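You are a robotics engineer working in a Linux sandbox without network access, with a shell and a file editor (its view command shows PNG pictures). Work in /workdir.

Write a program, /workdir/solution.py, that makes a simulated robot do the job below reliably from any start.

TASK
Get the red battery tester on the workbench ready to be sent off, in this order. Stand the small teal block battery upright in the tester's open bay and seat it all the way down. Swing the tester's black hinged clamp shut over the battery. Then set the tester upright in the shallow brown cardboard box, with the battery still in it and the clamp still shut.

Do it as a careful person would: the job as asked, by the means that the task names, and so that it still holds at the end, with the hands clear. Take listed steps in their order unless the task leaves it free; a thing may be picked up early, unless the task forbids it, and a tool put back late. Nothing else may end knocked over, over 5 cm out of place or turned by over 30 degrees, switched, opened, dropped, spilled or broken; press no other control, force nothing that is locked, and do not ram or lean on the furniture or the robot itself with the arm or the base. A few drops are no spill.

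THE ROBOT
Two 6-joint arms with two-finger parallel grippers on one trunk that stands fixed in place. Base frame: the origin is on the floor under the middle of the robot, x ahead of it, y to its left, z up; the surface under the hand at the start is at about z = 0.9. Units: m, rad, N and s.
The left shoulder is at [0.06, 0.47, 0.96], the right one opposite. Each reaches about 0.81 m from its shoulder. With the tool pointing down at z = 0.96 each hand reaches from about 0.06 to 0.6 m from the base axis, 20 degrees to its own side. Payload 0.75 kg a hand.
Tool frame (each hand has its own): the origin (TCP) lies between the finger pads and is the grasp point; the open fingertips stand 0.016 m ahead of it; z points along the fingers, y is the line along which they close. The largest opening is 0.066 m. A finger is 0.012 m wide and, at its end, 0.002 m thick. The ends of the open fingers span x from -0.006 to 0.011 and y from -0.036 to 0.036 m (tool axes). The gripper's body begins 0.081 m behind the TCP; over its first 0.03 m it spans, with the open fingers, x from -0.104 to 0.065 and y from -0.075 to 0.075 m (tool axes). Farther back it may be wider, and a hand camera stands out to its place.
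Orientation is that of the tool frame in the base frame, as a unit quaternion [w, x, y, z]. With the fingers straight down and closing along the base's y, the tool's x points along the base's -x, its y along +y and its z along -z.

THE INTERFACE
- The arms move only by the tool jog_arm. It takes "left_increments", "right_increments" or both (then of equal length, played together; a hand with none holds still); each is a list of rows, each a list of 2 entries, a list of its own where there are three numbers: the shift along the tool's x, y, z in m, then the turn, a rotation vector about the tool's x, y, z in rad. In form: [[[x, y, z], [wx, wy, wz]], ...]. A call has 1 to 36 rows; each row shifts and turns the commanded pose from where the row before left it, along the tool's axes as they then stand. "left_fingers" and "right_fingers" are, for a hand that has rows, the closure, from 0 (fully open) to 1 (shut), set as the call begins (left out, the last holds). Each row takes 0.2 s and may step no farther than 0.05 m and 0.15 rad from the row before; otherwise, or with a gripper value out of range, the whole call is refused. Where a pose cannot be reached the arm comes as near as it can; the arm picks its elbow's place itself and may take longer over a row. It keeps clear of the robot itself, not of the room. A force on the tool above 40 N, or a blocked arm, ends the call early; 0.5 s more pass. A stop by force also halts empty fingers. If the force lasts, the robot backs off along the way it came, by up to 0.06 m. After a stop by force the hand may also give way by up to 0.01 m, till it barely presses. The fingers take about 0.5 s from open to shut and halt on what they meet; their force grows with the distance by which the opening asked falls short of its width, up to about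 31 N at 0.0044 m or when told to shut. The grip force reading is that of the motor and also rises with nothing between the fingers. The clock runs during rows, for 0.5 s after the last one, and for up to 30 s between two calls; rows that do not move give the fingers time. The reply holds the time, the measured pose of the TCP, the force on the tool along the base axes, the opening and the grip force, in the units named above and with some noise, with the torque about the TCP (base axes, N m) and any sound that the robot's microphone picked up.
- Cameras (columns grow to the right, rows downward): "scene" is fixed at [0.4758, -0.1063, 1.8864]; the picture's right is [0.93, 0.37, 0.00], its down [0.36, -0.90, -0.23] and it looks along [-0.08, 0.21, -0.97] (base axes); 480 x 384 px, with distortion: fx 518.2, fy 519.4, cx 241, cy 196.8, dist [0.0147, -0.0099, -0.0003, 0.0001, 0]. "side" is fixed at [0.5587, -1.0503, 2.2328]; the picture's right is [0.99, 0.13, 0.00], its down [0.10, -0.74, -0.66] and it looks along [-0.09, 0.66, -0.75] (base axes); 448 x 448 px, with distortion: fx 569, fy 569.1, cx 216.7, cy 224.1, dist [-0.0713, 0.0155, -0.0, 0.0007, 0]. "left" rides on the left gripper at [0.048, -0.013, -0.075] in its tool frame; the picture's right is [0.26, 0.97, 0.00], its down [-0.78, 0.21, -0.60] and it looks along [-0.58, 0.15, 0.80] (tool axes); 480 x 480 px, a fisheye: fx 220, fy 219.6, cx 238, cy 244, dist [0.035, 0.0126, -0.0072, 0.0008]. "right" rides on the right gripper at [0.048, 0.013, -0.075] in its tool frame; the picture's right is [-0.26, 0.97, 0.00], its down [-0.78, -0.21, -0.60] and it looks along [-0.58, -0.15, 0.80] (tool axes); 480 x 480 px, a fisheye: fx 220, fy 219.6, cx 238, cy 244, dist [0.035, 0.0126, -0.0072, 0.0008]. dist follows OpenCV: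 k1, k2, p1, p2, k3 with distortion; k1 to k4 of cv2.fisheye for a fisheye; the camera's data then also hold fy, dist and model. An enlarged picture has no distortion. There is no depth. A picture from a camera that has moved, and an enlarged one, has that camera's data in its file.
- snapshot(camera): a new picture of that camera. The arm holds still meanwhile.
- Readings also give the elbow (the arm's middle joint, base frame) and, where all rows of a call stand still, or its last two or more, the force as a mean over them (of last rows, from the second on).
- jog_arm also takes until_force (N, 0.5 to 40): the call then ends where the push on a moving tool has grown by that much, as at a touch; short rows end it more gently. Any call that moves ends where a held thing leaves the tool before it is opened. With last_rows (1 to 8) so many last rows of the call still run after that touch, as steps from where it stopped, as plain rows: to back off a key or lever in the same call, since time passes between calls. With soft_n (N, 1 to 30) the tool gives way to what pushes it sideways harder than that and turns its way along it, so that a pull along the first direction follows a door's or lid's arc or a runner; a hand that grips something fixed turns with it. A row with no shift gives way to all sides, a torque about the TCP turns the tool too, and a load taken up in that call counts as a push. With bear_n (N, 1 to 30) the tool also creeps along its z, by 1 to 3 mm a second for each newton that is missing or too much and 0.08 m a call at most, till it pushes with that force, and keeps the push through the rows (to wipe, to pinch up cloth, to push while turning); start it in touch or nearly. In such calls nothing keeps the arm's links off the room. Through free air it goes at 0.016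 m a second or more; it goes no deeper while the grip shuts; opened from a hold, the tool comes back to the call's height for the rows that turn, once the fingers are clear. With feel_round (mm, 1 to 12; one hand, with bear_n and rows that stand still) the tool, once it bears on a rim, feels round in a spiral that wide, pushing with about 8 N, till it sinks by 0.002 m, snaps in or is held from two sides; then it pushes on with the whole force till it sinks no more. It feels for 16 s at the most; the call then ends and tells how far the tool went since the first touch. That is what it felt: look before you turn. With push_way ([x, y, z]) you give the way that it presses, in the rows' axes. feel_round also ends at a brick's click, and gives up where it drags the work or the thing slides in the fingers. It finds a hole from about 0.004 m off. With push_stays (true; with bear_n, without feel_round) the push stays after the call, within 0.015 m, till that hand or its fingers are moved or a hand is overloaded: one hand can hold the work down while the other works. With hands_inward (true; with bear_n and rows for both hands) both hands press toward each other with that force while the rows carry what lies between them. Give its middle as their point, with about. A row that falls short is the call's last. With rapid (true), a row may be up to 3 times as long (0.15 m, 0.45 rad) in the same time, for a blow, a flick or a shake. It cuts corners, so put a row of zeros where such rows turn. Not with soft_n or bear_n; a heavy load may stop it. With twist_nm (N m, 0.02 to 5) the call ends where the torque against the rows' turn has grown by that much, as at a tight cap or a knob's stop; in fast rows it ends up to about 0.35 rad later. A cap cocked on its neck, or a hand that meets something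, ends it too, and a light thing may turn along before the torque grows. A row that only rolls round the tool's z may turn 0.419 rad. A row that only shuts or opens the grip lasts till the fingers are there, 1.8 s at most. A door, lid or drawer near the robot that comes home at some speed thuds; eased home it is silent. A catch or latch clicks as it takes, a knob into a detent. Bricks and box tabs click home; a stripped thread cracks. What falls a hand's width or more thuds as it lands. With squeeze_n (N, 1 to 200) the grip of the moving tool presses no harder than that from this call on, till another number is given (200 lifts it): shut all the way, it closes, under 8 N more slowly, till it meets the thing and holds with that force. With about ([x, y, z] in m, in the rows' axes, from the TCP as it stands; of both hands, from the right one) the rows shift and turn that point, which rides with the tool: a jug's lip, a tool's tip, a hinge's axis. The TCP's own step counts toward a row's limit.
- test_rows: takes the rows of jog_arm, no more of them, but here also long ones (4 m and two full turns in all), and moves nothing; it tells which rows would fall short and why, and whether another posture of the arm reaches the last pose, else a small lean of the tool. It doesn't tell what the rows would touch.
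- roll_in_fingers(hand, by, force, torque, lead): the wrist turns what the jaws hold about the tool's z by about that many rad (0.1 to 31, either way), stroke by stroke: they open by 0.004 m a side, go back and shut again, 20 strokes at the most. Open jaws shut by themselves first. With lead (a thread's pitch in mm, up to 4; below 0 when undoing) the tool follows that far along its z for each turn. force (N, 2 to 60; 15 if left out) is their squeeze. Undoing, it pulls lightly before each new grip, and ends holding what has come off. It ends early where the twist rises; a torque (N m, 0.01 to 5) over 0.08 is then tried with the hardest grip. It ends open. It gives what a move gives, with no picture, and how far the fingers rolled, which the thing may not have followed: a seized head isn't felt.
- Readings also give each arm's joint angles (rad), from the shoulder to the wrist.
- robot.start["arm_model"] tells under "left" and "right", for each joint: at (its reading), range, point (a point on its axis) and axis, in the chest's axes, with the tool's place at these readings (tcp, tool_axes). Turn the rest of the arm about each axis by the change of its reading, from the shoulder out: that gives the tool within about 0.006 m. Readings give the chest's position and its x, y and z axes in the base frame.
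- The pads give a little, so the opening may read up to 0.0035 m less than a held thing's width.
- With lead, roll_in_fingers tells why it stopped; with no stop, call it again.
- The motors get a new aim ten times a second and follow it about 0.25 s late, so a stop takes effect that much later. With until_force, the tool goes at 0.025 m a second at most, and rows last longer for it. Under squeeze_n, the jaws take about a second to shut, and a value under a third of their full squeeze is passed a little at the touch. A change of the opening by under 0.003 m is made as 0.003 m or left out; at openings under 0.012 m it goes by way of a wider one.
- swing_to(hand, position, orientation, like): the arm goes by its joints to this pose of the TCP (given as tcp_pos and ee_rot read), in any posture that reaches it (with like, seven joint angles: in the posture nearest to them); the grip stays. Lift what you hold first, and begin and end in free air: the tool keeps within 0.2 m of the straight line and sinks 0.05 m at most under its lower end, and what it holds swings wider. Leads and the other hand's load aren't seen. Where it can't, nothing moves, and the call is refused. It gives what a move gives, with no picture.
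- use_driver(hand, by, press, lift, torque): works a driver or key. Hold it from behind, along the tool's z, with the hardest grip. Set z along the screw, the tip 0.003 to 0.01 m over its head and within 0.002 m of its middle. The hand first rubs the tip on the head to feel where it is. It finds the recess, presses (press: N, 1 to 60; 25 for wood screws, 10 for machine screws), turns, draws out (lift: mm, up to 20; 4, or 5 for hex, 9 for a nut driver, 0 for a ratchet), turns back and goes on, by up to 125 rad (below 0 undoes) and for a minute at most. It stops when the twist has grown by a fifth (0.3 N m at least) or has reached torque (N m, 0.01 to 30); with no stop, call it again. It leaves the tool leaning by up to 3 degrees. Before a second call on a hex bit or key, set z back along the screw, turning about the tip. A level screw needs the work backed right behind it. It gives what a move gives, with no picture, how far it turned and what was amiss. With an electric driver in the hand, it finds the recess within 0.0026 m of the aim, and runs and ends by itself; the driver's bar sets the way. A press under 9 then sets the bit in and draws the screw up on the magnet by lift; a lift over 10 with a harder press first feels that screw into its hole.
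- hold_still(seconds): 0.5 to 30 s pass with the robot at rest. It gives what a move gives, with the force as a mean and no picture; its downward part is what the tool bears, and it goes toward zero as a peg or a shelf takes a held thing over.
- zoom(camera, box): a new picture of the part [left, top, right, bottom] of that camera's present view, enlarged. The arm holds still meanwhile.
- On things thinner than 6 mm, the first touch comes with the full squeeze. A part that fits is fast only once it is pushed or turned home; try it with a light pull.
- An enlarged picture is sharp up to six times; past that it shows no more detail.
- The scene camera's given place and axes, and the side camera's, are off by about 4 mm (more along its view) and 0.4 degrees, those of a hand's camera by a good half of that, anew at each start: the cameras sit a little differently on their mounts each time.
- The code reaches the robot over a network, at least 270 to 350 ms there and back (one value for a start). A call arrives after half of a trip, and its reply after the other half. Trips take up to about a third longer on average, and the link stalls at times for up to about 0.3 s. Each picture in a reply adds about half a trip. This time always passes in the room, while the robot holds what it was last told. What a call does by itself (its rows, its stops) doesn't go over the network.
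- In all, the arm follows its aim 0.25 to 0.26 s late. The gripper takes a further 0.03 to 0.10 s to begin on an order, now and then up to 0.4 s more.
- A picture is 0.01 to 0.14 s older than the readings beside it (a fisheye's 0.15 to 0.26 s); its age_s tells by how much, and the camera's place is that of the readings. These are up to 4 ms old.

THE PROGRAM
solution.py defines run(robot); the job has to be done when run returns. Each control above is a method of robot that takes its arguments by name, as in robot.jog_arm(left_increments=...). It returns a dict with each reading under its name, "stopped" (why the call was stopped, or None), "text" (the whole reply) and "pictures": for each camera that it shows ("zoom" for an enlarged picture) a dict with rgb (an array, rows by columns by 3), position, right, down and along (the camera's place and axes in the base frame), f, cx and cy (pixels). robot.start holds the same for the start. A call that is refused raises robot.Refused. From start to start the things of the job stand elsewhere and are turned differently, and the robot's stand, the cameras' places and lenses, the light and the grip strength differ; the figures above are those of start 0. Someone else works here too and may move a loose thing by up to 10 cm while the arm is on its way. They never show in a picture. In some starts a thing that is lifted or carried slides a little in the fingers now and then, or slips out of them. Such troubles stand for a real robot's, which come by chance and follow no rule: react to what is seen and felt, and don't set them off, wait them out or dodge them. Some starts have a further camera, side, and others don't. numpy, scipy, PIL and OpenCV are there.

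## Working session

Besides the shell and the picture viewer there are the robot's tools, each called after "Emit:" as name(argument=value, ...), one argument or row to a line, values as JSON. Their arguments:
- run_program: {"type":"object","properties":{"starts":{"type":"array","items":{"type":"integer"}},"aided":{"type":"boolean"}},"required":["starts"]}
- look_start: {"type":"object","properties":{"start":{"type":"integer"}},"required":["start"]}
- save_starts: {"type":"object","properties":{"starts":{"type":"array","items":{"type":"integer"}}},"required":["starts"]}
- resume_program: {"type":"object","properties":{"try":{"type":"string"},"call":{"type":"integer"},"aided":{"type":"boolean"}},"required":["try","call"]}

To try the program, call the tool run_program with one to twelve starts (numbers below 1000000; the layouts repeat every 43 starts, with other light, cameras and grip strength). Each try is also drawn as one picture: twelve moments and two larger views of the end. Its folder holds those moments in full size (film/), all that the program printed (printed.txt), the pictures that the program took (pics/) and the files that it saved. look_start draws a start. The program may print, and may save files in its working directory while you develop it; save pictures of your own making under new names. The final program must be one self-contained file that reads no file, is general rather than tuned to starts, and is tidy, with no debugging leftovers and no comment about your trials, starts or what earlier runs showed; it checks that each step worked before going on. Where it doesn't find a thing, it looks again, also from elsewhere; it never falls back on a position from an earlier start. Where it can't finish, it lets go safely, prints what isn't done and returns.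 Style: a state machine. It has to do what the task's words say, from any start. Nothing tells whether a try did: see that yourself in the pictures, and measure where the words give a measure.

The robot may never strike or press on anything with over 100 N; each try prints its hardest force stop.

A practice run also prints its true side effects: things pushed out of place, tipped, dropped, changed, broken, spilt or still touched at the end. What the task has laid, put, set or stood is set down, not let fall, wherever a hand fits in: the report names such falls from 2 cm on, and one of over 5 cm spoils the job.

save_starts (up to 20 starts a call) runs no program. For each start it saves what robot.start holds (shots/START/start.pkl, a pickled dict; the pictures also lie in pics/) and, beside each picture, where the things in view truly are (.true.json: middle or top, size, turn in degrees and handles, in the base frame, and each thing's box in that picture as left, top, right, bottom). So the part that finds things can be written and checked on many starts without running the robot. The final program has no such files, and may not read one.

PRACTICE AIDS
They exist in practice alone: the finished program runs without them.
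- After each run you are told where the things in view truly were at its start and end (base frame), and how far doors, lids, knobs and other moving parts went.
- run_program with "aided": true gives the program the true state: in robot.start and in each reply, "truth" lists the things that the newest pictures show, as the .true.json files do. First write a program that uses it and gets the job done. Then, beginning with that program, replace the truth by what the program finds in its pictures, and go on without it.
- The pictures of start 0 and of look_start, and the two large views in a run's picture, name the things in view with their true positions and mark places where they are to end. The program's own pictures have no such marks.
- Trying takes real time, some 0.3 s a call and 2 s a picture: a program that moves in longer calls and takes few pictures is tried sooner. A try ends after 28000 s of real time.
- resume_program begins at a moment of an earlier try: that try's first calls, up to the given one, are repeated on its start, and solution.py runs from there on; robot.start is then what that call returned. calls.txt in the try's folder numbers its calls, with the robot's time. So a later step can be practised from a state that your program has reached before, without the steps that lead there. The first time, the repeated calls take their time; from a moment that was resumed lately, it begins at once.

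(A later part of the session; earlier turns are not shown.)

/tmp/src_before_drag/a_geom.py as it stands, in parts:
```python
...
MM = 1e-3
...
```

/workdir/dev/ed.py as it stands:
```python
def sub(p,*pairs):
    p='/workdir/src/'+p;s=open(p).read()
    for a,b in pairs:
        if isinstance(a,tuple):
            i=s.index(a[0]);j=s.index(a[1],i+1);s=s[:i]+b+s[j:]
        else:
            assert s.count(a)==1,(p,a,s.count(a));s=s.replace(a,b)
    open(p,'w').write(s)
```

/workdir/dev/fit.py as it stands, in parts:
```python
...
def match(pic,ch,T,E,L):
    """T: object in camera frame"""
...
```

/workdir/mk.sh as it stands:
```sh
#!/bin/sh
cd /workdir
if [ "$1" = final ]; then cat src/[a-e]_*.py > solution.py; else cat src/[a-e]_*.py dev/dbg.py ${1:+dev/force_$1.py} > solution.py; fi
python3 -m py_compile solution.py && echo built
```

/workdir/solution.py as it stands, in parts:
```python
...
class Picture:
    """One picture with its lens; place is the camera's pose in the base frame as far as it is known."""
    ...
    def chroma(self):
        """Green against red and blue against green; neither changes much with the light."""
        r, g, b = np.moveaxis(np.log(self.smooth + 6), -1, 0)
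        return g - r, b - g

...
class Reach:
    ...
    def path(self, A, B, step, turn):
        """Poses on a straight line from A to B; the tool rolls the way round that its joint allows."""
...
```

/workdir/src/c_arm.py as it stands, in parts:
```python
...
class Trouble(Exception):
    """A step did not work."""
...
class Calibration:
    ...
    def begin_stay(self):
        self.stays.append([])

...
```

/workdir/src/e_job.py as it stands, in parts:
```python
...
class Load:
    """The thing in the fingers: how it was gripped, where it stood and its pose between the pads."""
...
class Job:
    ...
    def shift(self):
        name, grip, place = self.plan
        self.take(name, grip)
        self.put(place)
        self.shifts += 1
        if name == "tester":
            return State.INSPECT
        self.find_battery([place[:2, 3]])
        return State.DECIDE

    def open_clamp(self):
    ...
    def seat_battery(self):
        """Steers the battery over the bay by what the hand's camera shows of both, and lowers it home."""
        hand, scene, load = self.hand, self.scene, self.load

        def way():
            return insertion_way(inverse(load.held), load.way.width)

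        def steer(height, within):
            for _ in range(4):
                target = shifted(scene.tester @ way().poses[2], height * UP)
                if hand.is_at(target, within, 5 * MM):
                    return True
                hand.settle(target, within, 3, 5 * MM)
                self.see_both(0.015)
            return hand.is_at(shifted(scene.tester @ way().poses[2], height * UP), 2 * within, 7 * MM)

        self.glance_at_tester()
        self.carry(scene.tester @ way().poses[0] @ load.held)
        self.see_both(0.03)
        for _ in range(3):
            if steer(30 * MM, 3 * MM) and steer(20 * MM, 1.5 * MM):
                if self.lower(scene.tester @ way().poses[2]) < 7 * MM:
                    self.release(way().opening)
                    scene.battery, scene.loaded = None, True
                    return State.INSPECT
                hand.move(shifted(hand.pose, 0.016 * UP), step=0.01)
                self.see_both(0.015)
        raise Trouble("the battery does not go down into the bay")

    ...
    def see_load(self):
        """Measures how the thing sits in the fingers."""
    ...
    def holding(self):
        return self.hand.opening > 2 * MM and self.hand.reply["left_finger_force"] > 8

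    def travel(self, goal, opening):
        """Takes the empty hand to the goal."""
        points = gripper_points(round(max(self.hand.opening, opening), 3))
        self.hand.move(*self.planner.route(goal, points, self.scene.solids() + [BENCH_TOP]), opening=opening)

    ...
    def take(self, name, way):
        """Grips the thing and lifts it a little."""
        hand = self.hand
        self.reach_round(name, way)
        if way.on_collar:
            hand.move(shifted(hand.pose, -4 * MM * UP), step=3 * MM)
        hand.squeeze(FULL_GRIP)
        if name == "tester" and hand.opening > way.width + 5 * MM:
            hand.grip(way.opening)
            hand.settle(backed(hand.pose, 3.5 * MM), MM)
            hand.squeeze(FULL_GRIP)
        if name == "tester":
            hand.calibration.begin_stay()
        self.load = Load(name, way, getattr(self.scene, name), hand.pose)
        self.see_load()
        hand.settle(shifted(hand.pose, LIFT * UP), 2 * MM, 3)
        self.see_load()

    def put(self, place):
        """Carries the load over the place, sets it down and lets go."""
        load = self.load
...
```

View /workdir/pics/b.png

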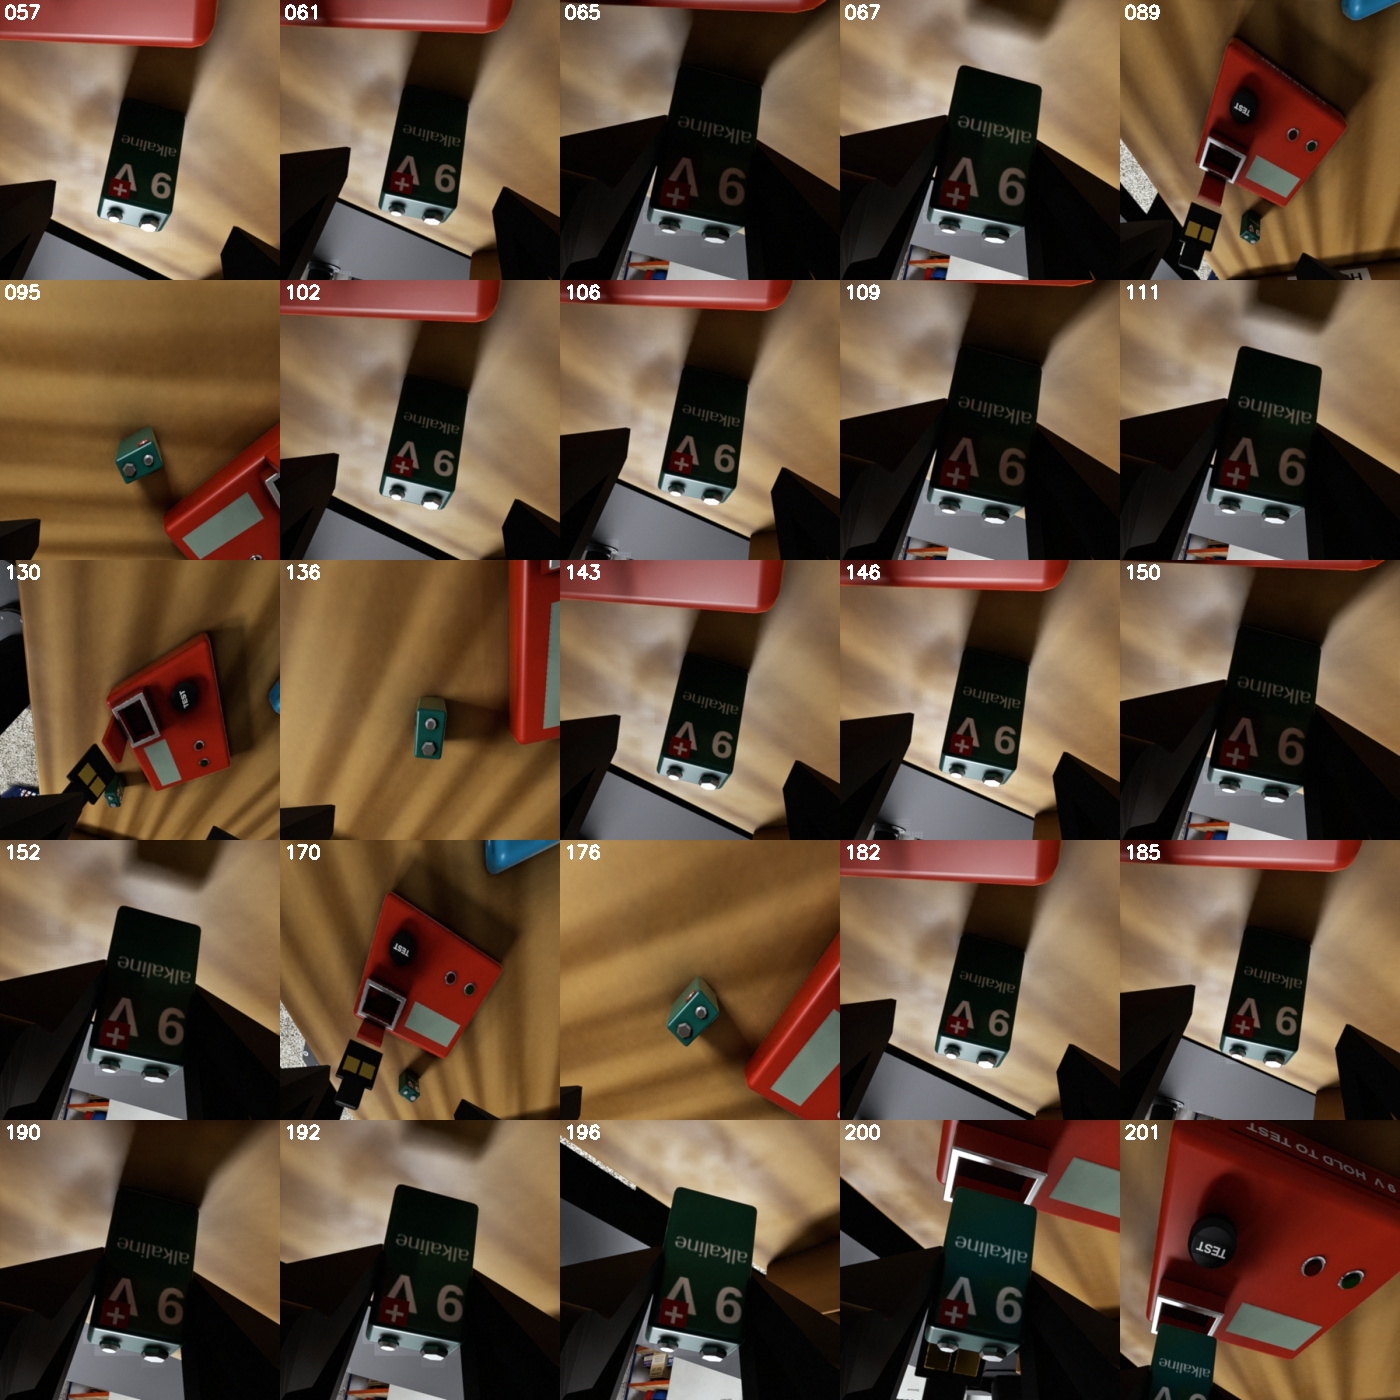

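```bash
cd /workdir; cat dev/common.py; ls dev; python3 - <<'E'
import cv2,glob,numpy as np,json,sys
sys.path.insert(0,'/workdir')
import solution as S
d='/workdir/runs/047_start4011/pics/'
ims=[]
for n in ['057','061','065','067','111','152','192','196']:
    j=json.load(open(d+n+'_zoom.json'));j['rgb']=cv2.imread(d+n+'_zoom.png')[...,::-1]
    p=S.Picture(j)
    g,b=p.chroma()
    h,w=g.shape
    if n in('067','111','192'):
        for (y,x) in[(.3,.55),(.35,.65),(.42,.5),(.55,.55),(.62,.57),(.72,.56),(.55,.2),(.7,.9)]:
            Y,X=int(y*h),int(x*w);print(n,y,x,p.smooth[Y-3:Y+3,X-3:X+3].mean((0,1)).round(1),g[Y-3:Y+3,X-3:X+3].mean().round(2),b[Y-3:Y+3,X-3:X+3].mean().round(2))
    v=(np.clip(p.rgb/255,0,1)**.5*255).astype(np.uint8)[...,::-1]
    m=np.dstack([p.teal*255,p.greenish*120,0*p.teal]).astype(np.uint8)
    ims.append(cv2.resize(np.vstack([v,m]),(300,600),interpolation=cv2.INTER_AREA))
cv2.imwrite('/workdir/pics/b.png',np.vstack([np.hstack(ims[:4]),np.hstack(ims[4:])]))
E
```

```text
import sys,pickle,glob,json,time,os
for _f in sorted(glob.glob('/workdir/src/[a-e]_*.py')): exec(compile(open(_f).read(),_f,'exec'))
from PIL import Image
np.set_printoptions(precision=4,suppress=True,linewidth=170)
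def meas(r,side='left'):
    q=r[side+'_ee_rot'];return pose(Rotation.from_quat([*q[1:],q[0]]).as_matrix(),r[side+'_tcp_pos'])
def truth(r): return {t['name']+('_top' if 'top' in t else ''):t for t in r['truth']}
def shot(s):
    T={}
    for f in glob.glob(f'/workdir/shots/{s}/pics/*.true.json'):
        for t in json.load(open(f))['things']: T[t['name']+('_top' if 'top' in t else '')]=t
    return pickle.load(open(f'/workdir/shots/{s}/start.pkl','rb')),T
def tpose(t): return flat_pose(*(t.get('centre') or t['top'])[:2],t['yaw']*DEG)
def handpic(data,r,side='left'):
    p=Picture(data);p.cover_fingers(inverse(meas(r,side))@p.place,r[side+'_opening']);return p
def overlay(pic,pts=(),sc=1,mask=True,text=''):
    im=pic.rgb.copy()
    if mask: im[pic.clear==0]=im[pic.clear==0]*.7+[0,0,70]
    im=cv2.resize(np.clip(im,0,255).astype(np.uint8),None,fx=sc,fy=sc,interpolation=cv2.INTER_CUBIC)
    for P in pts:
        for u in pic.project(P):
            if np.all(abs(u)<5000): cv2.circle(im,tuple(np.round((u+.5)*sc-.5).astype(int).tolist()),1,(255,255,0),-1)
    cv2.putText(im,text,(3,14),0,.5,(255,255,255));return im
def grid(ims,cols,out='/workdir/pics/a.png',size=None):
    if size: ims=[cv2.resize(i,(size,int(size*i.shape[0]/i.shape[1])),interpolation=cv2.INTER_AREA) for i in ims]
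    w=max(i.shape[1] for i in ims);h=max(i.shape[0] for i in ims);M=Image.new('RGB',(w*cols,h*((len(ims)+cols-1)//cols)))
    for k,i in enumerate(ims): M.paste(Image.fromarray(i),(w*(k%cols),h*(k//cols)))
    M.save(out)
def loadpic(f):
    d=json.load(open(f.replace('.png','.json')));d=d.get('camera',d) if isinstance(d.get('camera'),dict) else d;d['rgb']=np.array(Image.open(f).convert('RGB'));return Picture(d)
def wire(im,pic,T,cub,sc=1,col=(0,255,255)):
    C=corners(cub);U=(pic.project(apply(T,C))+.5)*sc-.5
    for i in range(8):
        for j in range(i):
            if bin(i^j).count('1')==1:cv2.line(im,tuple(np.round(U[i]*16).astype(int).tolist()),tuple(np.round(U[j]*16).astype(int).tolist()),col,1,cv2.LINE_AA,4)
def logpic(l):
    p=Picture(l['pic']);p.place=l['place'];p.cover_fingers(l['mount'],l['opening']);return p
def unsnap(d):
    p=Picture(d['pic']);p.place=d['place'];p.clear=np.unpackbits(d['clear'])[:p.clear.size].reshape(p.clear.shape);p.on_hand=d['on_hand'];p.n=d['n'];p.data=d['pic'];p.truth=d['truth'];return p
def log(run): return pickle.load(open(f'/workdir/runs/{run}/log.pkl','rb'))
D.pkl
a6.py
b1.py
b2.py
b3.py
b4.py
b5.py
b6.py
base.py
cal1.py
cal2.py
cal3.py
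cal4.py
cal5.py
cal6.py
carry.py
cb.txt
common.py
ct.txt
dbg.py
e1.py
e2.py
e3.py
e4.py
e5.py
e6.py
ed.py
ends.py
final_v1.py
final_v2.py
fit.py
force_clamp.py
force_drag.py
force_drop.py
force_far.py
force_head.py
force_pinch.py
force_resume.py
g1.py
h1.py
j1.py
j2.py
l1.py
l2.py
l3.py
ln.sh
m1.py
mc1.py
mc2.py
mc3.py
moves.py
mv.py
nudges.py
p1.py
p2.py
p3.py
p4.py
p5.py
r1.py
sight.py
sum.py
t1.py
t10.py
t11.py
t13.py
t14.py
t15.py
t16.py
t17.py
t18.py
t2.py
t3.py
t4.py
t5.py
t6.py
t7.py
t8.py
t9.py
tr.sh
tri.py
v10.py
v11.py
v12.py
v13.py
v14.py
v15.py
v16.py
v17.py
v18.py
v19.py
v2.py
v20.py
v21.py
v22.py
v23.py
v24.py
v25.py
v26.py
v27.py
v3.py
v4.py
v5.py
v6.py
v7.py
v8.py
v9.py
067 0.3 0.55 [2.8 8.4 4.4] 0.49 -0.32
067 0.35 0.65 [ 5.  13.4  6.7] 0.57 -0.42
067 0.42 0.5 [ 2.9 10.2  5.5] 0.6 -0.35
067 0.55 0.55 [ 7.9 16.3  7.3] 0.48 -0.51
067 0.62 0.57 [ 9.8 14.7  6.6] 0.27 -0.5
067 0.72 0.56 [ 8.3 12.6  5.6] 0.26 -0.47
067 0.55 0.2 [10.9  5.3  2.6] -0.41 -0.28
067 0.7 0.9 [17.2  8.9  4.2] -0.44 -0.38
111 0.3 0.55 [2.  7.5 3.3] 0.52 -0.37
111 0.35 0.65 [ 4.2 11.2  5. ] 0.52 -0.44
111 0.42 0.5 [ 3.4 11.6  6. ] 0.62 -0.38
111 0.55 0.55 [ 6.9 12.3  5.4] 0.35 -0.47
111 0.62 0.57 [ 8.1 11.3  4.5] 0.21 -0.5
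111 0.72 0.56 [5.  8.3 2.9] 0.26 -0.48
111 0.55 0.2 [10.2  4.7  2.3] -0.42 -0.25
111 0.7 0.9 [16.2  8.1  3.6] -0.45 -0.39
192 0.3 0.55 [1.9 7.6 3.2] 0.55 -0.39
192 0.35 0.65 [ 4.8 12.5  5.4] 0.54 -0.49
192 0.42 0.5 [ 6.  13.7  8.4] 0.58 -0.34
192 0.55 0.55 [ 6.5 15.1  7.1] 0.53 -0.48
192 0.62 0.57 [45.5 42.7 33.4] 0.02 -0.27
192 0.72 0.56 [ 5.5 10.1  4.2] 0.34 -0.46
192 0.55 0.2 [10.7  4.8  2.2] -0.44 -0.27
192 0.7 0.9 [15.   7.3  3.2] -0.46 -0.37
```

View /workdir/pics/b.png

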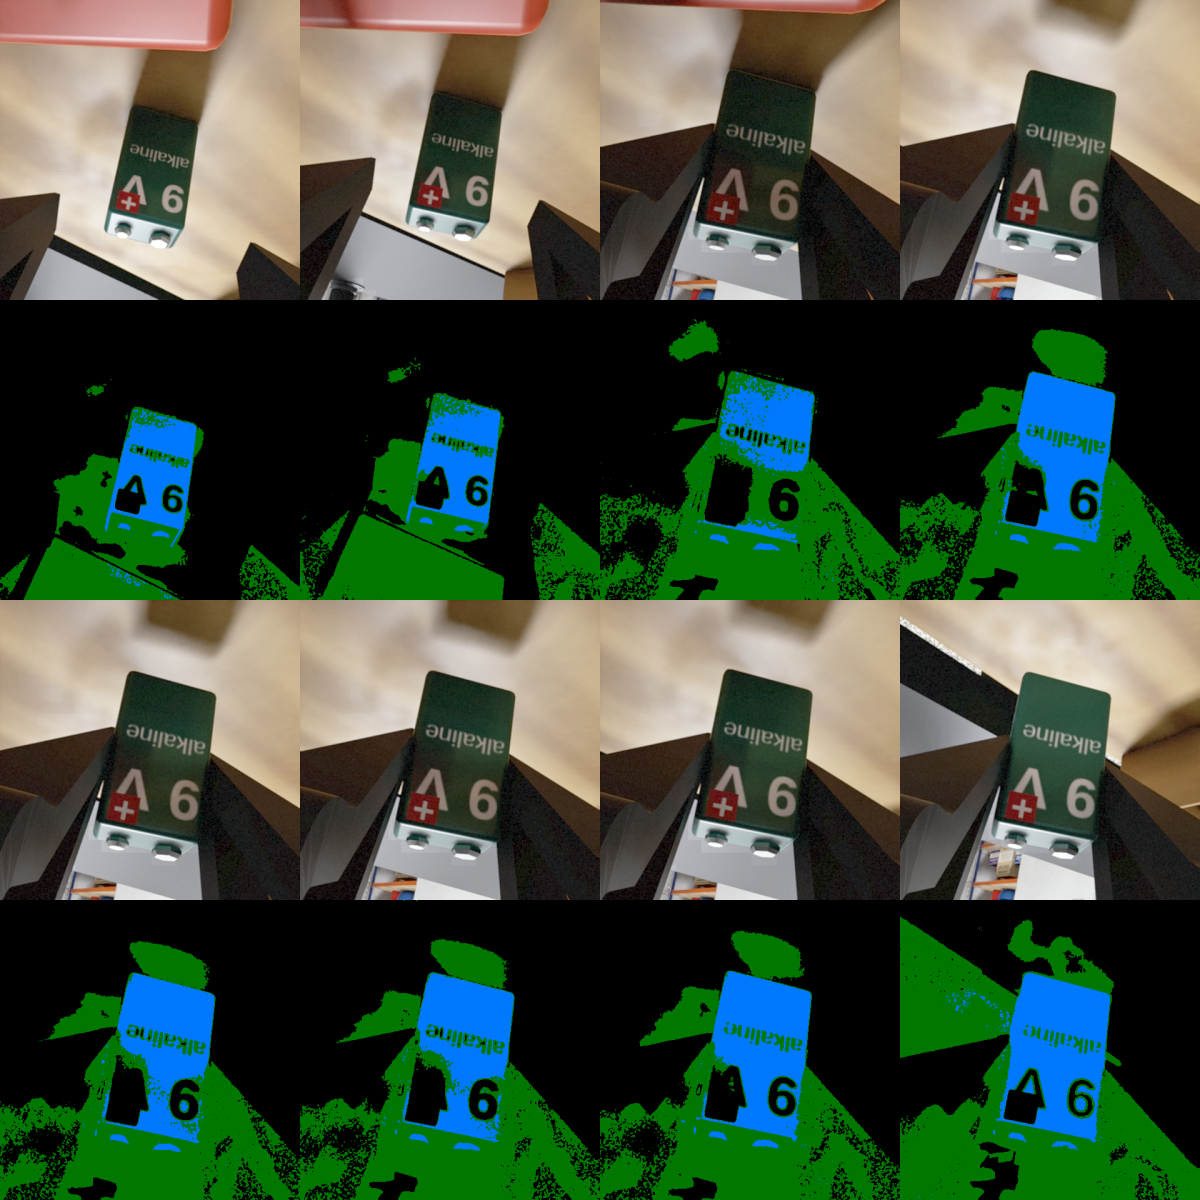

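```bash
cd /workdir; ./mk.sh
```

```text
built
```

Emit:
run_program(
  starts=[4011],
  aided=true,
)

```text
start 4011: the program ran to its end; ended at 498 s after 245 calls; force stops 0; side effects: none; picture: runs/048_start4011/film.png
truly, at the start (base frame, m): block battery middle [0.447, 0.242, 0.924], turned 120.0 degrees; battery tester bay top [0.598, 0.19, 0.93], turned 53.0 degrees; battery tester contact clamp middle [0.574, 0.158, 1.016], turned to 115.0 degrees (shut 0.0, open 115.0); battery tester middle [0.64, 0.19, 0.939], turned 143.0 degrees; ornament box top [0.55, -0.05, 0.904], turned -180.0 degrees; empty can middle [0.45, -0.45, 0.961], turned -90.0 degrees; battery tester test button middle [0.626, 0.228, 0.938], slid to -0.0 (shut 0.0, open 0.004); pool water tester read button middle [0.587, 0.45, 0.943], slid to -0.0 (shut 0.0, open 0.004); ornament box middle [0.55, -0.05, 0.93], turned -180.0 degrees
truly, at the end (base frame, m): block battery middle [0.483, -0.025, 0.958], turned 49.0 degrees; battery tester bay top [0.484, -0.026, 0.934], turned -41.0 degrees; battery tester contact clamp middle [0.488, -0.029, 0.988], turned to 1.2 degrees (shut 0.0, open 115.0); battery tester middle [0.481, -0.068, 0.943], turned 49.0 degrees; ornament box top [0.55, -0.05, 0.904], turned -180.0 degrees; empty can middle [0.45, -0.45, 0.961], turned -90.0 degrees; battery tester test button middle [0.52, -0.056, 0.942], slid to -0.0 (shut 0.0, open 0.004); ornament box middle [0.55, -0.05, 0.93], turned -180.0 degrees
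truly, parts that move: battery tester contact clamp turns from 0 (shut) to 115 (open) degrees: 115 at the start, 1.2 to 115 on the way, 1.2 at the end; battery tester test button slides from 0 (shut) to 4 (open) mm: -0 at the start, -0 to -0 on the way, -0 at the end; pool water tester read button slides from 0 (shut) to 4 (open) mm: -0 at the start, -0 to -0 on the way, -0 at the end; pool water tester light cap turns from 0 (shut) to 110 (open) degrees: -0 at the start, -0 to -0 on the way, -0 at the end; battery drawer slides from 0 (shut) to 400 (open) mm: 0 at the start, 0 to 0 on the way, 0 at the end; pool test drawer slides from 0 (shut) to 400 (open) mm: 0 at the start, 0 to 0 on the way, 0 at the end; date label printer power switch turns from 0 (shut) to 36 (open) degrees: -0 at the start, -0 to -0 on the way, -0 at the end; date label printer print button slides from 0 (shut) to 4 (open) mm: -0 at the start, -0 to -0 on the way, -0 at the end
Done.
```

```bash
cd /workdir; grep -n "fit_held\|tip in load\|^==\|!!!\|best_fit" runs/048_start4011/dbg.txt | cut -c1-150; grep -l "fit_held" dev/*.py
```

```text
1:== CLEAR_RIGHT_ARM TNone BNone cl115 loadedFalse dq[0 0 0 0 0 0] off[0 0 0]
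2:== SURVEY TNone BNone cl115 loadedFalse dq[0 0 0 0 0 0] off[0 0 0]
22:== DECIDE T(639,194,0.0 y143 l0.0) B(446,248,0.0 y121 l0.0) cl115 loadedFalse dq[-1 -0 -0 0 1 1] off[2 1 0]
23:== SHIFT T(639,194,0.0 y143 l0.0) B(446,248,0.0 y121 l0.0) cl115 loadedFalse dq[-1 -0 -0 0 1 1] off[2 1 0]
33:   best_fit #24 0.68 0.68 162 (641,193,0.1 y143 l0.6)
34:   tip in load [33.4 29.8 34.9] turn [1 -1 -0]
37:   best_fit #27 0.69 0.69 160 (640,194,13.2 y143 l0.4)
38:   tip in load [33.0 29.8 34.8] turn [1 -0 -0]
43:   best_fit #33 0.71 0.71 158 (488,345,12.2 y136 l1.2)
44:   tip in load [33.8 30.0 35.4] turn [0 -2 1]
52:== INSPECT T(489,344,0.0 y135 l0.0) B(446,248,0.0 y121 l0.0) cl115 loadedFalse dq[-1 -0 0 1 1 1] off[1 3 -1]
59:== DECIDE T(486,346,0.0 y136 l0.0) B(446,248,0.0 y121 l0.0) cl115 loadedFalse dq[-1 -0 -0 1 1 1] off[1 2 0]
60:== TAKE_BATTERY T(486,346,0.0 y136 l0.0) B(446,248,0.0 y121 l0.0) cl115 loadedFalse dq[-1 -0 -0 1 1 1] off[1 2 0]
65:   best_fit #44 0.91 0.69 60 (444,245,2.3 y120 l0.6)
67:   best_fit #46 0.87 0.62 53 (444,245,-0.0 y119 l0.9)
70:   fit_held_battery #49 0.56 0.22 17 (444,245,0.0 y119 l0.1)
71:!!! the battery does not sit right in the fingers
72:== LET_GO T(486,346,0.0 y136 l0.0) B(444,246,0.0 y119 l0.0) cl115 loadedFalse dq[-1 -0 -0 1 1 1] off[1 2 -2]
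75:   fit_held_battery #51 0.80 0.61 47 (446,245,16.1 y119 l0.5)
76:   tip in load [0.6 2.8 21.1] turn [-0 -0 0]
86:== SURVEY T(486,346,0.0 y136 l0.0) B(444,246,0.0 y119 l0.0) cl115 loadedFalse dq[-1 -0 -0 1 1 1] off[1 2 -2]
108:== DECIDE T(486,346,0.0 y136 l0.0) B(445,247,0.0 y119 l0.0) cl115 loadedFalse dq[-1 -0 -0 1 1 1] off[2 4 -0]
109:== TAKE_BATTERY T(486,346,0.0 y136 l0.0) B(445,247,0.0 y119 l0.0) cl115 loadedFalse dq[-1 -0 -0 1 1 1] off[2 4 -0]
114:   best_fit #78 0.91 0.70 61 (444,245,1.2 y119 l0.7)
117:   best_fit #81 0.90 0.67 57 (445,245,-0.3 y119 l0.7)
120:   fit_held_battery #84 0.56 0.23 18 (445,245,-0.0 y119 l0.0)
121:!!! the battery does not sit right in the fingers
122:== LET_GO T(486,346,0.0 y136 l0.0) B(445,245,0.0 y119 l0.0) cl115 loadedFalse dq[-1 -0 -0 1 1 1] off[2 4 -1]
125:   fit_held_battery #86 0.77 0.60 46 (446,245,14.8 y119 l0.3)
126:   tip in load [0.6 1.1 20.8] turn [0 0 0]
136:== SURVEY T(486,346,0.0 y136 l0.0) B(445,245,0.0 y119 l0.0) cl115 loadedFalse dq[-1 -0 -0 1 1 1] off[2 4 -1]
158:== DECIDE T(489,348,0.0 y136 l0.0) B(446,248,0.0 y120 l0.0) cl115 loadedFalse dq[-1 -0 -0 1 1 1] off[2 5 0]
159:== TAKE_BATTERY T(489,348,0.0 y136 l0.0) B(446,248,0.0 y120 l0.0) cl115 loadedFalse dq[-1 -0 -0 1 1 1] off[2 5 0]
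164:   best_fit #113 0.92 0.72 63 (444,246,1.5 y119 l0.6)
166:   best_fit #115 0.88 0.63 54 (445,246,0.1 y119 l0.5)
169:   fit_held_battery #118 0.55 0.23 18 (445,245,0.0 y119 l0.3)
170:!!! the battery does not sit right in the fingers
171:== LET_GO T(489,348,0.0 y136 l0.0) B(445,246,0.0 y119 l0.0) cl115 loadedFalse dq[-1 -0 -0 1 1 1] off[2 5 -1]
174:   fit_held_battery #120 0.78 0.60 46 (447,244,15.1 y119 l0.6)
175:   tip in load [0.6 1.3 20.2] turn [0 -0 0]
185:== SURVEY T(489,348,0.0 y136 l0.0) B(445,246,0.0 y119 l0.0) cl115 loadedFalse dq[-1 -0 -0 1 1 1] off[2 5 -1]
207:== DECIDE T(488,348,0.0 y137 l0.0) B(448,248,0.0 y118 l0.0) cl115 loadedFalse dq[-1 -0 -0 1 1 1] off[3 5 0]
208:== SHIFT T(488,348,0.0 y137 l0.0) B(448,248,0.0 y118 l0.0) cl115 loadedFalse dq[-1 -0 -0 1 1 1] off[3 5 0]
212:   best_fit #147 1.00 1.00 88 (447,247,3.1 y120 l0.2)
214:   best_fit #149 1.00 1.00 88 (447,247,-0.5 y120 l0.3)
217:   fit_held_battery #152 0.93 0.77 67 (448,248,-0.4 y120 l0.4)
218:   tip in load [-0.6 -1.1 22.0] turn [0 -0 0]
220:   fit_held_battery #154 0.92 0.71 62 (449,247,16.2 y120 l0.4)
221:   tip in load [-0.6 -0.9 22.1] turn [0 -0 0]
224:   fit_held_battery #156 0.90 0.61 53 (476,217,13.5 y135 l0.1)
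225:   tip in load [-0.6 -0.8 22.1] turn [0 -0 0]
239:== DECIDE T(488,348,0.0 y137 l0.0) B(478,220,0.0 y134 l0.0) cl115 loadedFalse dq[-1 -0 -0 1 1 1] off[3 5 -2]
240:== TAKE_BATTERY T(488,348,0.0 y137 l0.0) B(478,220,0.0 y134 l0.0) cl115 loadedFalse dq[-1 -0 -0 1 1 1] off[3 5 -2]
246:   best_fit #170 0.96 0.84 75 (478,218,-0.7 y134 l0.7)
250:   best_fit #174 0.97 0.89 76 (478,217,-0.1 y134 l0.7)
255:   fit_held_battery #179 0.87 0.40 34 (478,216,-0.5 y134 l0.2)
256:   tip in load [0.6 -1.6 20.8] turn [-0 0 -0]
259:   fit_held_battery #182 0.91 0.61 52 (477,217,12.7 y135 l0.1)
260:   tip in load [0.6 -1.3 21.1] turn [-0 -0 0]
261:== SEAT_BATTERY T(488,348,0.0 y137 l0.0) B(478,217,0.0 y134 l0.0) cl115 loadedFalse dq[-1 -0 -0 1 1 1] off[3 5 -1]
265:   fit_held_battery #186 0.92 0.62 53 (477,217,60.6 y134 l0.1)
266:   tip in load [0.5 -1.1 20.8] turn [-0 -0 0]
269:   fit_held_battery #189 0.92 0.64 54 (467,377,77.1 y137 l0.3)
270:   tip in load [0.5 -1.1 20.8] turn [-0 -0 0]
274:   fit_held_battery #192 0.91 0.61 52 (447,351,62.0 y136 l0.1)
275:   tip in load [0.5 -1.0 20.6] turn [-0 -0 0]
279:   fit_held_battery #195 0.88 0.54 46 (447,353,48.2 y136 l0.2)
280:   tip in load [0.5 -1.0 20.6] turn [-0 -0 0]
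291:== INSPECT T(489,347,0.0 y136 l0.0) BNone cl115 loadedTrue dq[-1 -0 -0 1 1 1] off[3 6 -0]
299:== DECIDE T(489,349,0.0 y136 l0.0) BNone cl115 loadedTrue dq[-0 -0 -0 1 1 1] off[3 6 0]
300:== SHUT_CLAMP T(489,349,0.0 y136 l0.0) BNone cl115 loadedTrue dq[-0 -0 -0 1 1 1] off[3 6 0]
309:== INSPECT T(490,349,0.0 y136 l0.0) BNone cl0 loadedTrue dq[-0 -0 0 1 1 1] off[3 5 -1]
316:== DECIDE T(489,347,0.0 y136 l0.0) BNone cl0 loadedTrue dq[-1 -0 -0 1 1 1] off[2 5 1]
317:== TAKE_TESTER T(489,347,0.0 y136 l0.0) BNone cl0 loadedTrue dq[-1 -0 -0 1 1 1] off[2 5 1]
327:   best_fit #223 0.83 0.83 177 (490,349,0.3 y136 l0.2)
328:   tip in load [33.7 42.5 45.4] turn [0 -0 -0]
330:   best_fit #225 0.83 0.83 178 (488,349,13.1 y136 l0.6)
331:   tip in load [33.8 42.3 45.5] turn [0 -0 -0]
332:== BOX_TESTER T(490,350,0.0 y137 l0.0) BNone cl0 loadedTrue dq[-0 -0 -0 1 1 1] off[2 6 -1]
334:   best_fit #227 0.87 0.87 185 (459,359,95.4 y136 l0.6)
335:   tip in load [33.8 42.0 45.5] turn [0 -0 -0]
341:   best_fit #232 0.81 0.81 174 (461,-33,94.8 y50 l0.0)
342:   tip in load [33.7 42.0 45.7] turn [0 -0 -0]
345:   best_fit #234 0.81 0.81 171 (482,-62,24.3 y50 l0.5)
346:   tip in load [33.8 42.2 45.7] turn [-0 -0 -0]
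356:== INSPECT T(482,-61,4.0 y50 l0.0) BNone cl0 loadedTrue dq[-0 -0 -0 1 1 1] off[2 6 -1]
363:== DECIDE T(479,-63,4.0 y49 l0.0) BNone cl0 loadedTrue dq[-0 -0 -0 1 1 1] off[2 6 0]
364:== WITHDRAW T(479,-63,4.0 y49 l0.0) BNone cl0 loadedTrue dq[-0 -0 -0 1 1 1] off[2 6 0]
dev/dbg.py
dev/final_v1.py
dev/final_v2.py
dev/t16.py
dev/t7.py
dev/t9.py
dev/v18.py
dev/v25.py
dev/v26.py
```

```bash
cd /workdir; cat > /tmp/m.py <<'E'
import glob,re,numpy as np,collections
D=collections.defaultdict(list)
for f in sorted(glob.glob('/workdir/runs/0[34]*/dbg.txt')):
    run=f.split('/')[-2]
    if int(run[:3])<30: continue
    st='';L=open(f).read().split('\n');prev=''
    first=False
    for i,l in enumerate(L):
        if l.startswith('=='):st=l.split()[1]
        if l.startswith(' take'):first=True
        m=re.match(r'\s+(fit_held_battery|best_fit|fit_battery|search_battery|refit_tester|fit_tester) #(\d+) ([\d.]+) ([\d.]+) (\d+)',l)
        if m:
            k=m[1];held=L[i+1].lstrip().startswith('tip in load') or 'does not sit' in L[i+1]
            if k=='best_fit':k+='_heldT' if held else '_B'
            if held and first:k+='_first';first=False
            D[k].append((float(m[3]),run,st,m[2]))
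for k,v in D.items():
    w=np.array([x[0] for x in v]);print(k,len(v),np.percentile(w,[0,1,5,25,50]).round(2));print('    ',sorted(v)[:8])
E
python3 /tmp/m.py; grep -h '!!!' runs/0[34]*/dbg.txt | cut -c1-90 | sort | uniq -c | sort -rn
```

```text
refit_tester 961 [0.01 0.59 0.7  0.79 0.85]
     [(0.01, '044_start13', 'DRAG', '18'), (0.19, '040_start3065', 'SHIFT', '17'), (0.21, '037_start3006', 'SHIFT', '20'), (0.25, '046_start44', 'SHIFT', '72'), (0.32, '044_start8', 'DRAG', '18'), (0.4, '041_start3012', 'INSPECT', '54'), (0.48, '042_start3', 'SHUT_CLAMP', '72'), (0.54, '041_start3', 'SHUT_CLAMP', '73')]
fit_tester 806 [0.65 0.75 0.79 0.83 0.87]
     [(0.65, '043_start28', 'INSPECT', '211'), (0.65, '043_start28', 'INSPECT', '211'), (0.72, '041_start3026', 'INSPECT', '55'), (0.72, '041_start3026', 'INSPECT', '55'), (0.73, '039_start3002', 'INSPECT', '117'), (0.73, '039_start3002', 'INSPECT', '117'), (0.75, '039_start3011', 'INSPECT', '44'), (0.75, '039_start3030', 'SURVEY', '8')]
search_battery 214 [0.82 0.86 0.89 0.93 0.97]
     [(0.82, '037_start3012', 'SURVEY', '14'), (0.83, '041_start3012', 'SURVEY', '14'), (0.86, '040_start3083', 'SURVEY', '13'), (0.88, '040_start3072', 'SURVEY', '13'), (0.88, '042_start3', 'SURVEY', '13'), (0.88, '046_start51', 'SURVEY', '65'), (0.89, '035_start2033', 'SURVEY', '13'), (0.89, '035_start2033', 'SURVEY', '211')]
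best_fit_heldT_first 127 [0.58 0.6  0.69 0.76 0.82]
     [(0.58, '040_start3065', 'SHIFT', '42'), (0.6, '037_start3002', 'SHIFT', '24'), (0.6, '039_start3002', 'SHIFT', '25'), (0.68, '040_start3082', 'SHIFT', '28'), (0.68, '048_start4011', 'SHIFT', '24'), (0.69, '037_start3012', 'SHIFT', '25'), (0.69, '039_start3030', 'SHIFT', '26'), (0.69, '044_start8', 'TAKE_TESTER', '152')]
best_fit_heldT 350 [0.61 0.69 0.72 0.79 0.83]
     [(0.61, '040_start3065', 'SHIFT', '47'), (0.64, '040_start3078', 'SHIFT', '47'), (0.67, '040_start3065', 'SHIFT', '52'), (0.69, '039_start3030', 'SHIFT', '30'), (0.69, '042_start14', 'SHIFT', '44'), (0.69, '046_start71', 'SHIFT', '105'), (0.69, '048_start4011', 'SHIFT', '27'), (0.7, '039_start3038', 'SHIFT', '29')]
best_fit_B 201 [0.   0.86 0.9  0.96 0.98]
     [(0.0, '045_start1', 'SHIFT', '220'), (0.85, '045_start31', 'SHIFT', '47'), (0.86, '037_start3003', 'SHIFT', '23'), (0.87, '037_start3009', 'SHIFT', '59'), (0.87, '040_start3078', 'SHIFT', '64'), (0.87, '048_start4011', 'TAKE_BATTERY', '46'), (0.88, '037_start3007', 'SHIFT', '46'), (0.88, '042_start28', 'SHIFT', '20')]
fit_held_battery_first 100 [0.55 0.56 0.73 0.87 0.9 ]
     [(0.55, '048_start4011', 'TAKE_BATTERY', '118'), (0.56, '048_start4011', 'TAKE_BATTERY', '49'), (0.56, '048_start4011', 'TAKE_BATTERY', '84'), (0.6, '044_start31', 'TAKE_BATTERY', '76'), (0.68, '044_start31', 'TAKE_BATTERY', '110'), (0.73, '035_start2033', 'SHIFT', '22'), (0.74, '035_start2002', 'SHIFT', '24'), (0.76, '037_start3008', 'SHIFT', '25')]
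fit_held_battery 353 [0.71 0.77 0.84 0.89 0.91]
     [(0.71, '044_start31', 'LET_GO', '78'), (0.73, '045_start1', 'SHIFT', '274'), (0.76, '042_start28', 'SHIFT', '98'), (0.77, '037_start3008', 'SHIFT', '27'), (0.77, '045_start31', 'SHIFT', '54'), (0.77, '048_start4011', 'LET_GO', '86'), (0.78, '035_start2002', 'SHIFT', '27'), (0.78, '037_start3011', 'SEAT_BATTERY', '102')]
fit_battery 69 [0.78 0.78 0.83 0.89 0.93]
     [(0.78, '035_start2002', 'SURVEY', '235'), (0.78, '039_start3011', 'INSPECT', '82'), (0.8, '039_start3009', 'INSPECT', '72'), (0.82, '035_start2002', 'SURVEY', '265'), (0.85, '040_start3065', 'INSPECT', '125'), (0.85, '040_start3092', 'INSPECT', '113'), (0.85, '046_start71', 'INSPECT', '201'), (0.86, '037_start3007', 'INSPECT', '139')]
     29 !!! no way to do the step from here
      9 !!! FORCED shut
      7 !!! the tester has been moved
      7 !!! FORCED drag
      5 !!! the tester has moved
      5 !!! FORCED far
      4 !!! the battery does not sit right in the fingers
      3 !!! the tester is hard to get at
      3 !!! the clamp has not opened
      3 !!! the arm stopped short (stopped in row 7 (left hand): the held thing left the tool; the
      3 !!! the arm stopped short (stopped in row 6 (left hand): the held thing left the tool; the
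      3 !!! no clear way for the hand
      3 !!! FORCED turn
      2 !!! the tester is not seen standing where it was
      2 !!! the arm stopped short (stopped in row 2 (left hand): the force on the tool passed its 
      1 !!! the tester has slid in the fingers
      1 !!! the fingers did not get round the tester
      1 !!! the battery is not seen where it was
      1 !!! the battery is hard to get at
      1 !!! the arm stopped short (stopped in row 8 (left hand): the held thing left the tool; the
      1 !!! the arm stopped short (stopped in row 5 (left hand): the held thing left the tool; the
      1 !!! the arm stopped short (stopped in row 4 (left hand): the held thing left the tool; the
      1 !!! the arm stopped short (stopped in row 14 (left hand): the arm was blocked; the command
      1 !!! the arm stopped short (stopped in row 13 (left hand): the held thing left the tool; th
      1 !!! the arm stopped short (stopped in row 10 (left hand): the held thing left the tool; th
      1 !!! the arm stopped short (stopped in row 1 (left hand): the force on the tool passed its 
```

```bash
cd /workdir; grep -c 'no way to do' runs/0[34]*/dbg.txt | grep -v ':0'; cat > /tmp/e.py <<'E'
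from ed import sub
sub('e_job.py',
('''        hand, scene, load = self.hand, self.scene, self.load
        if not self.holding() or abs(hand.opening - load.way.width) > 5 * MM:
            raise Trouble(f"the {load.name} has slipped out of the fingers")
        guess =''','''        hand, scene, load = self.hand, self.scene, self.load
        self.feel_load()
        guess ='''),
('''    def travel(self, goal, opening):''','''    def feel_load(self):
        if not self.holding() or abs(self.hand.opening - self.load.way.width) > 5 * MM:
            raise Trouble(f"the {self.load.name} is not between the pads")

    def travel(self, goal, opening):'''),
('''        """Grips the thing and lifts it a little."""''','''        """Grips the thing and lifts it a little; the battery shows well only once it is out of its own shadow."""'''),
('''        if name == "tester":
            hand.calibration.begin_stay()
        self.load = Load(name, way, getattr(self.scene, name), hand.pose)
        self.see_load()
''','''        self.load = Load(name, way, getattr(self.scene, name), hand.pose)
        if name == "tester":
            hand.calibration.begin_stay()
            self.see_load()
        else:
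            self.feel_load()
'''))
E
cd dev; python3 - < /tmp/e.py; cd ..; ./mk.sh; cat dev/force_drop.py
```

```text
runs/035_start2033/dbg.txt:11
runs/042_start28/dbg.txt:9
runs/044_start13/dbg.txt:9
built

_sb=Job.seat_battery
def _sb2(s):
    if not hasattr(s,'forced'):
        s.forced=1;dprint('!!! FORCED drop');h=s.hand
        goal=s.scene.tester@insertion_way(inverse(s.load.held),s.load.way.width).poses[0]
        rng=np.random.default_rng(int(s.scene.tester[0,3]*1e6));f=rng.choice([.9,1.,1.])
        P=h.pose;P[2,3]=goal[2,3];h.move(P,step=.02)
        if f:
            path=h.reach.path(P,goal,.01,.05);h.move(path[int(f*(len(path)-1))],step=.02)
        h.move(h.pose@pose(rot([0,rng.uniform(-.15,.15),0])));h.grip(.036);h.squeeze(FULL_GRIP)
    return _sb(s)
Job.seat_battery=_sb2
```

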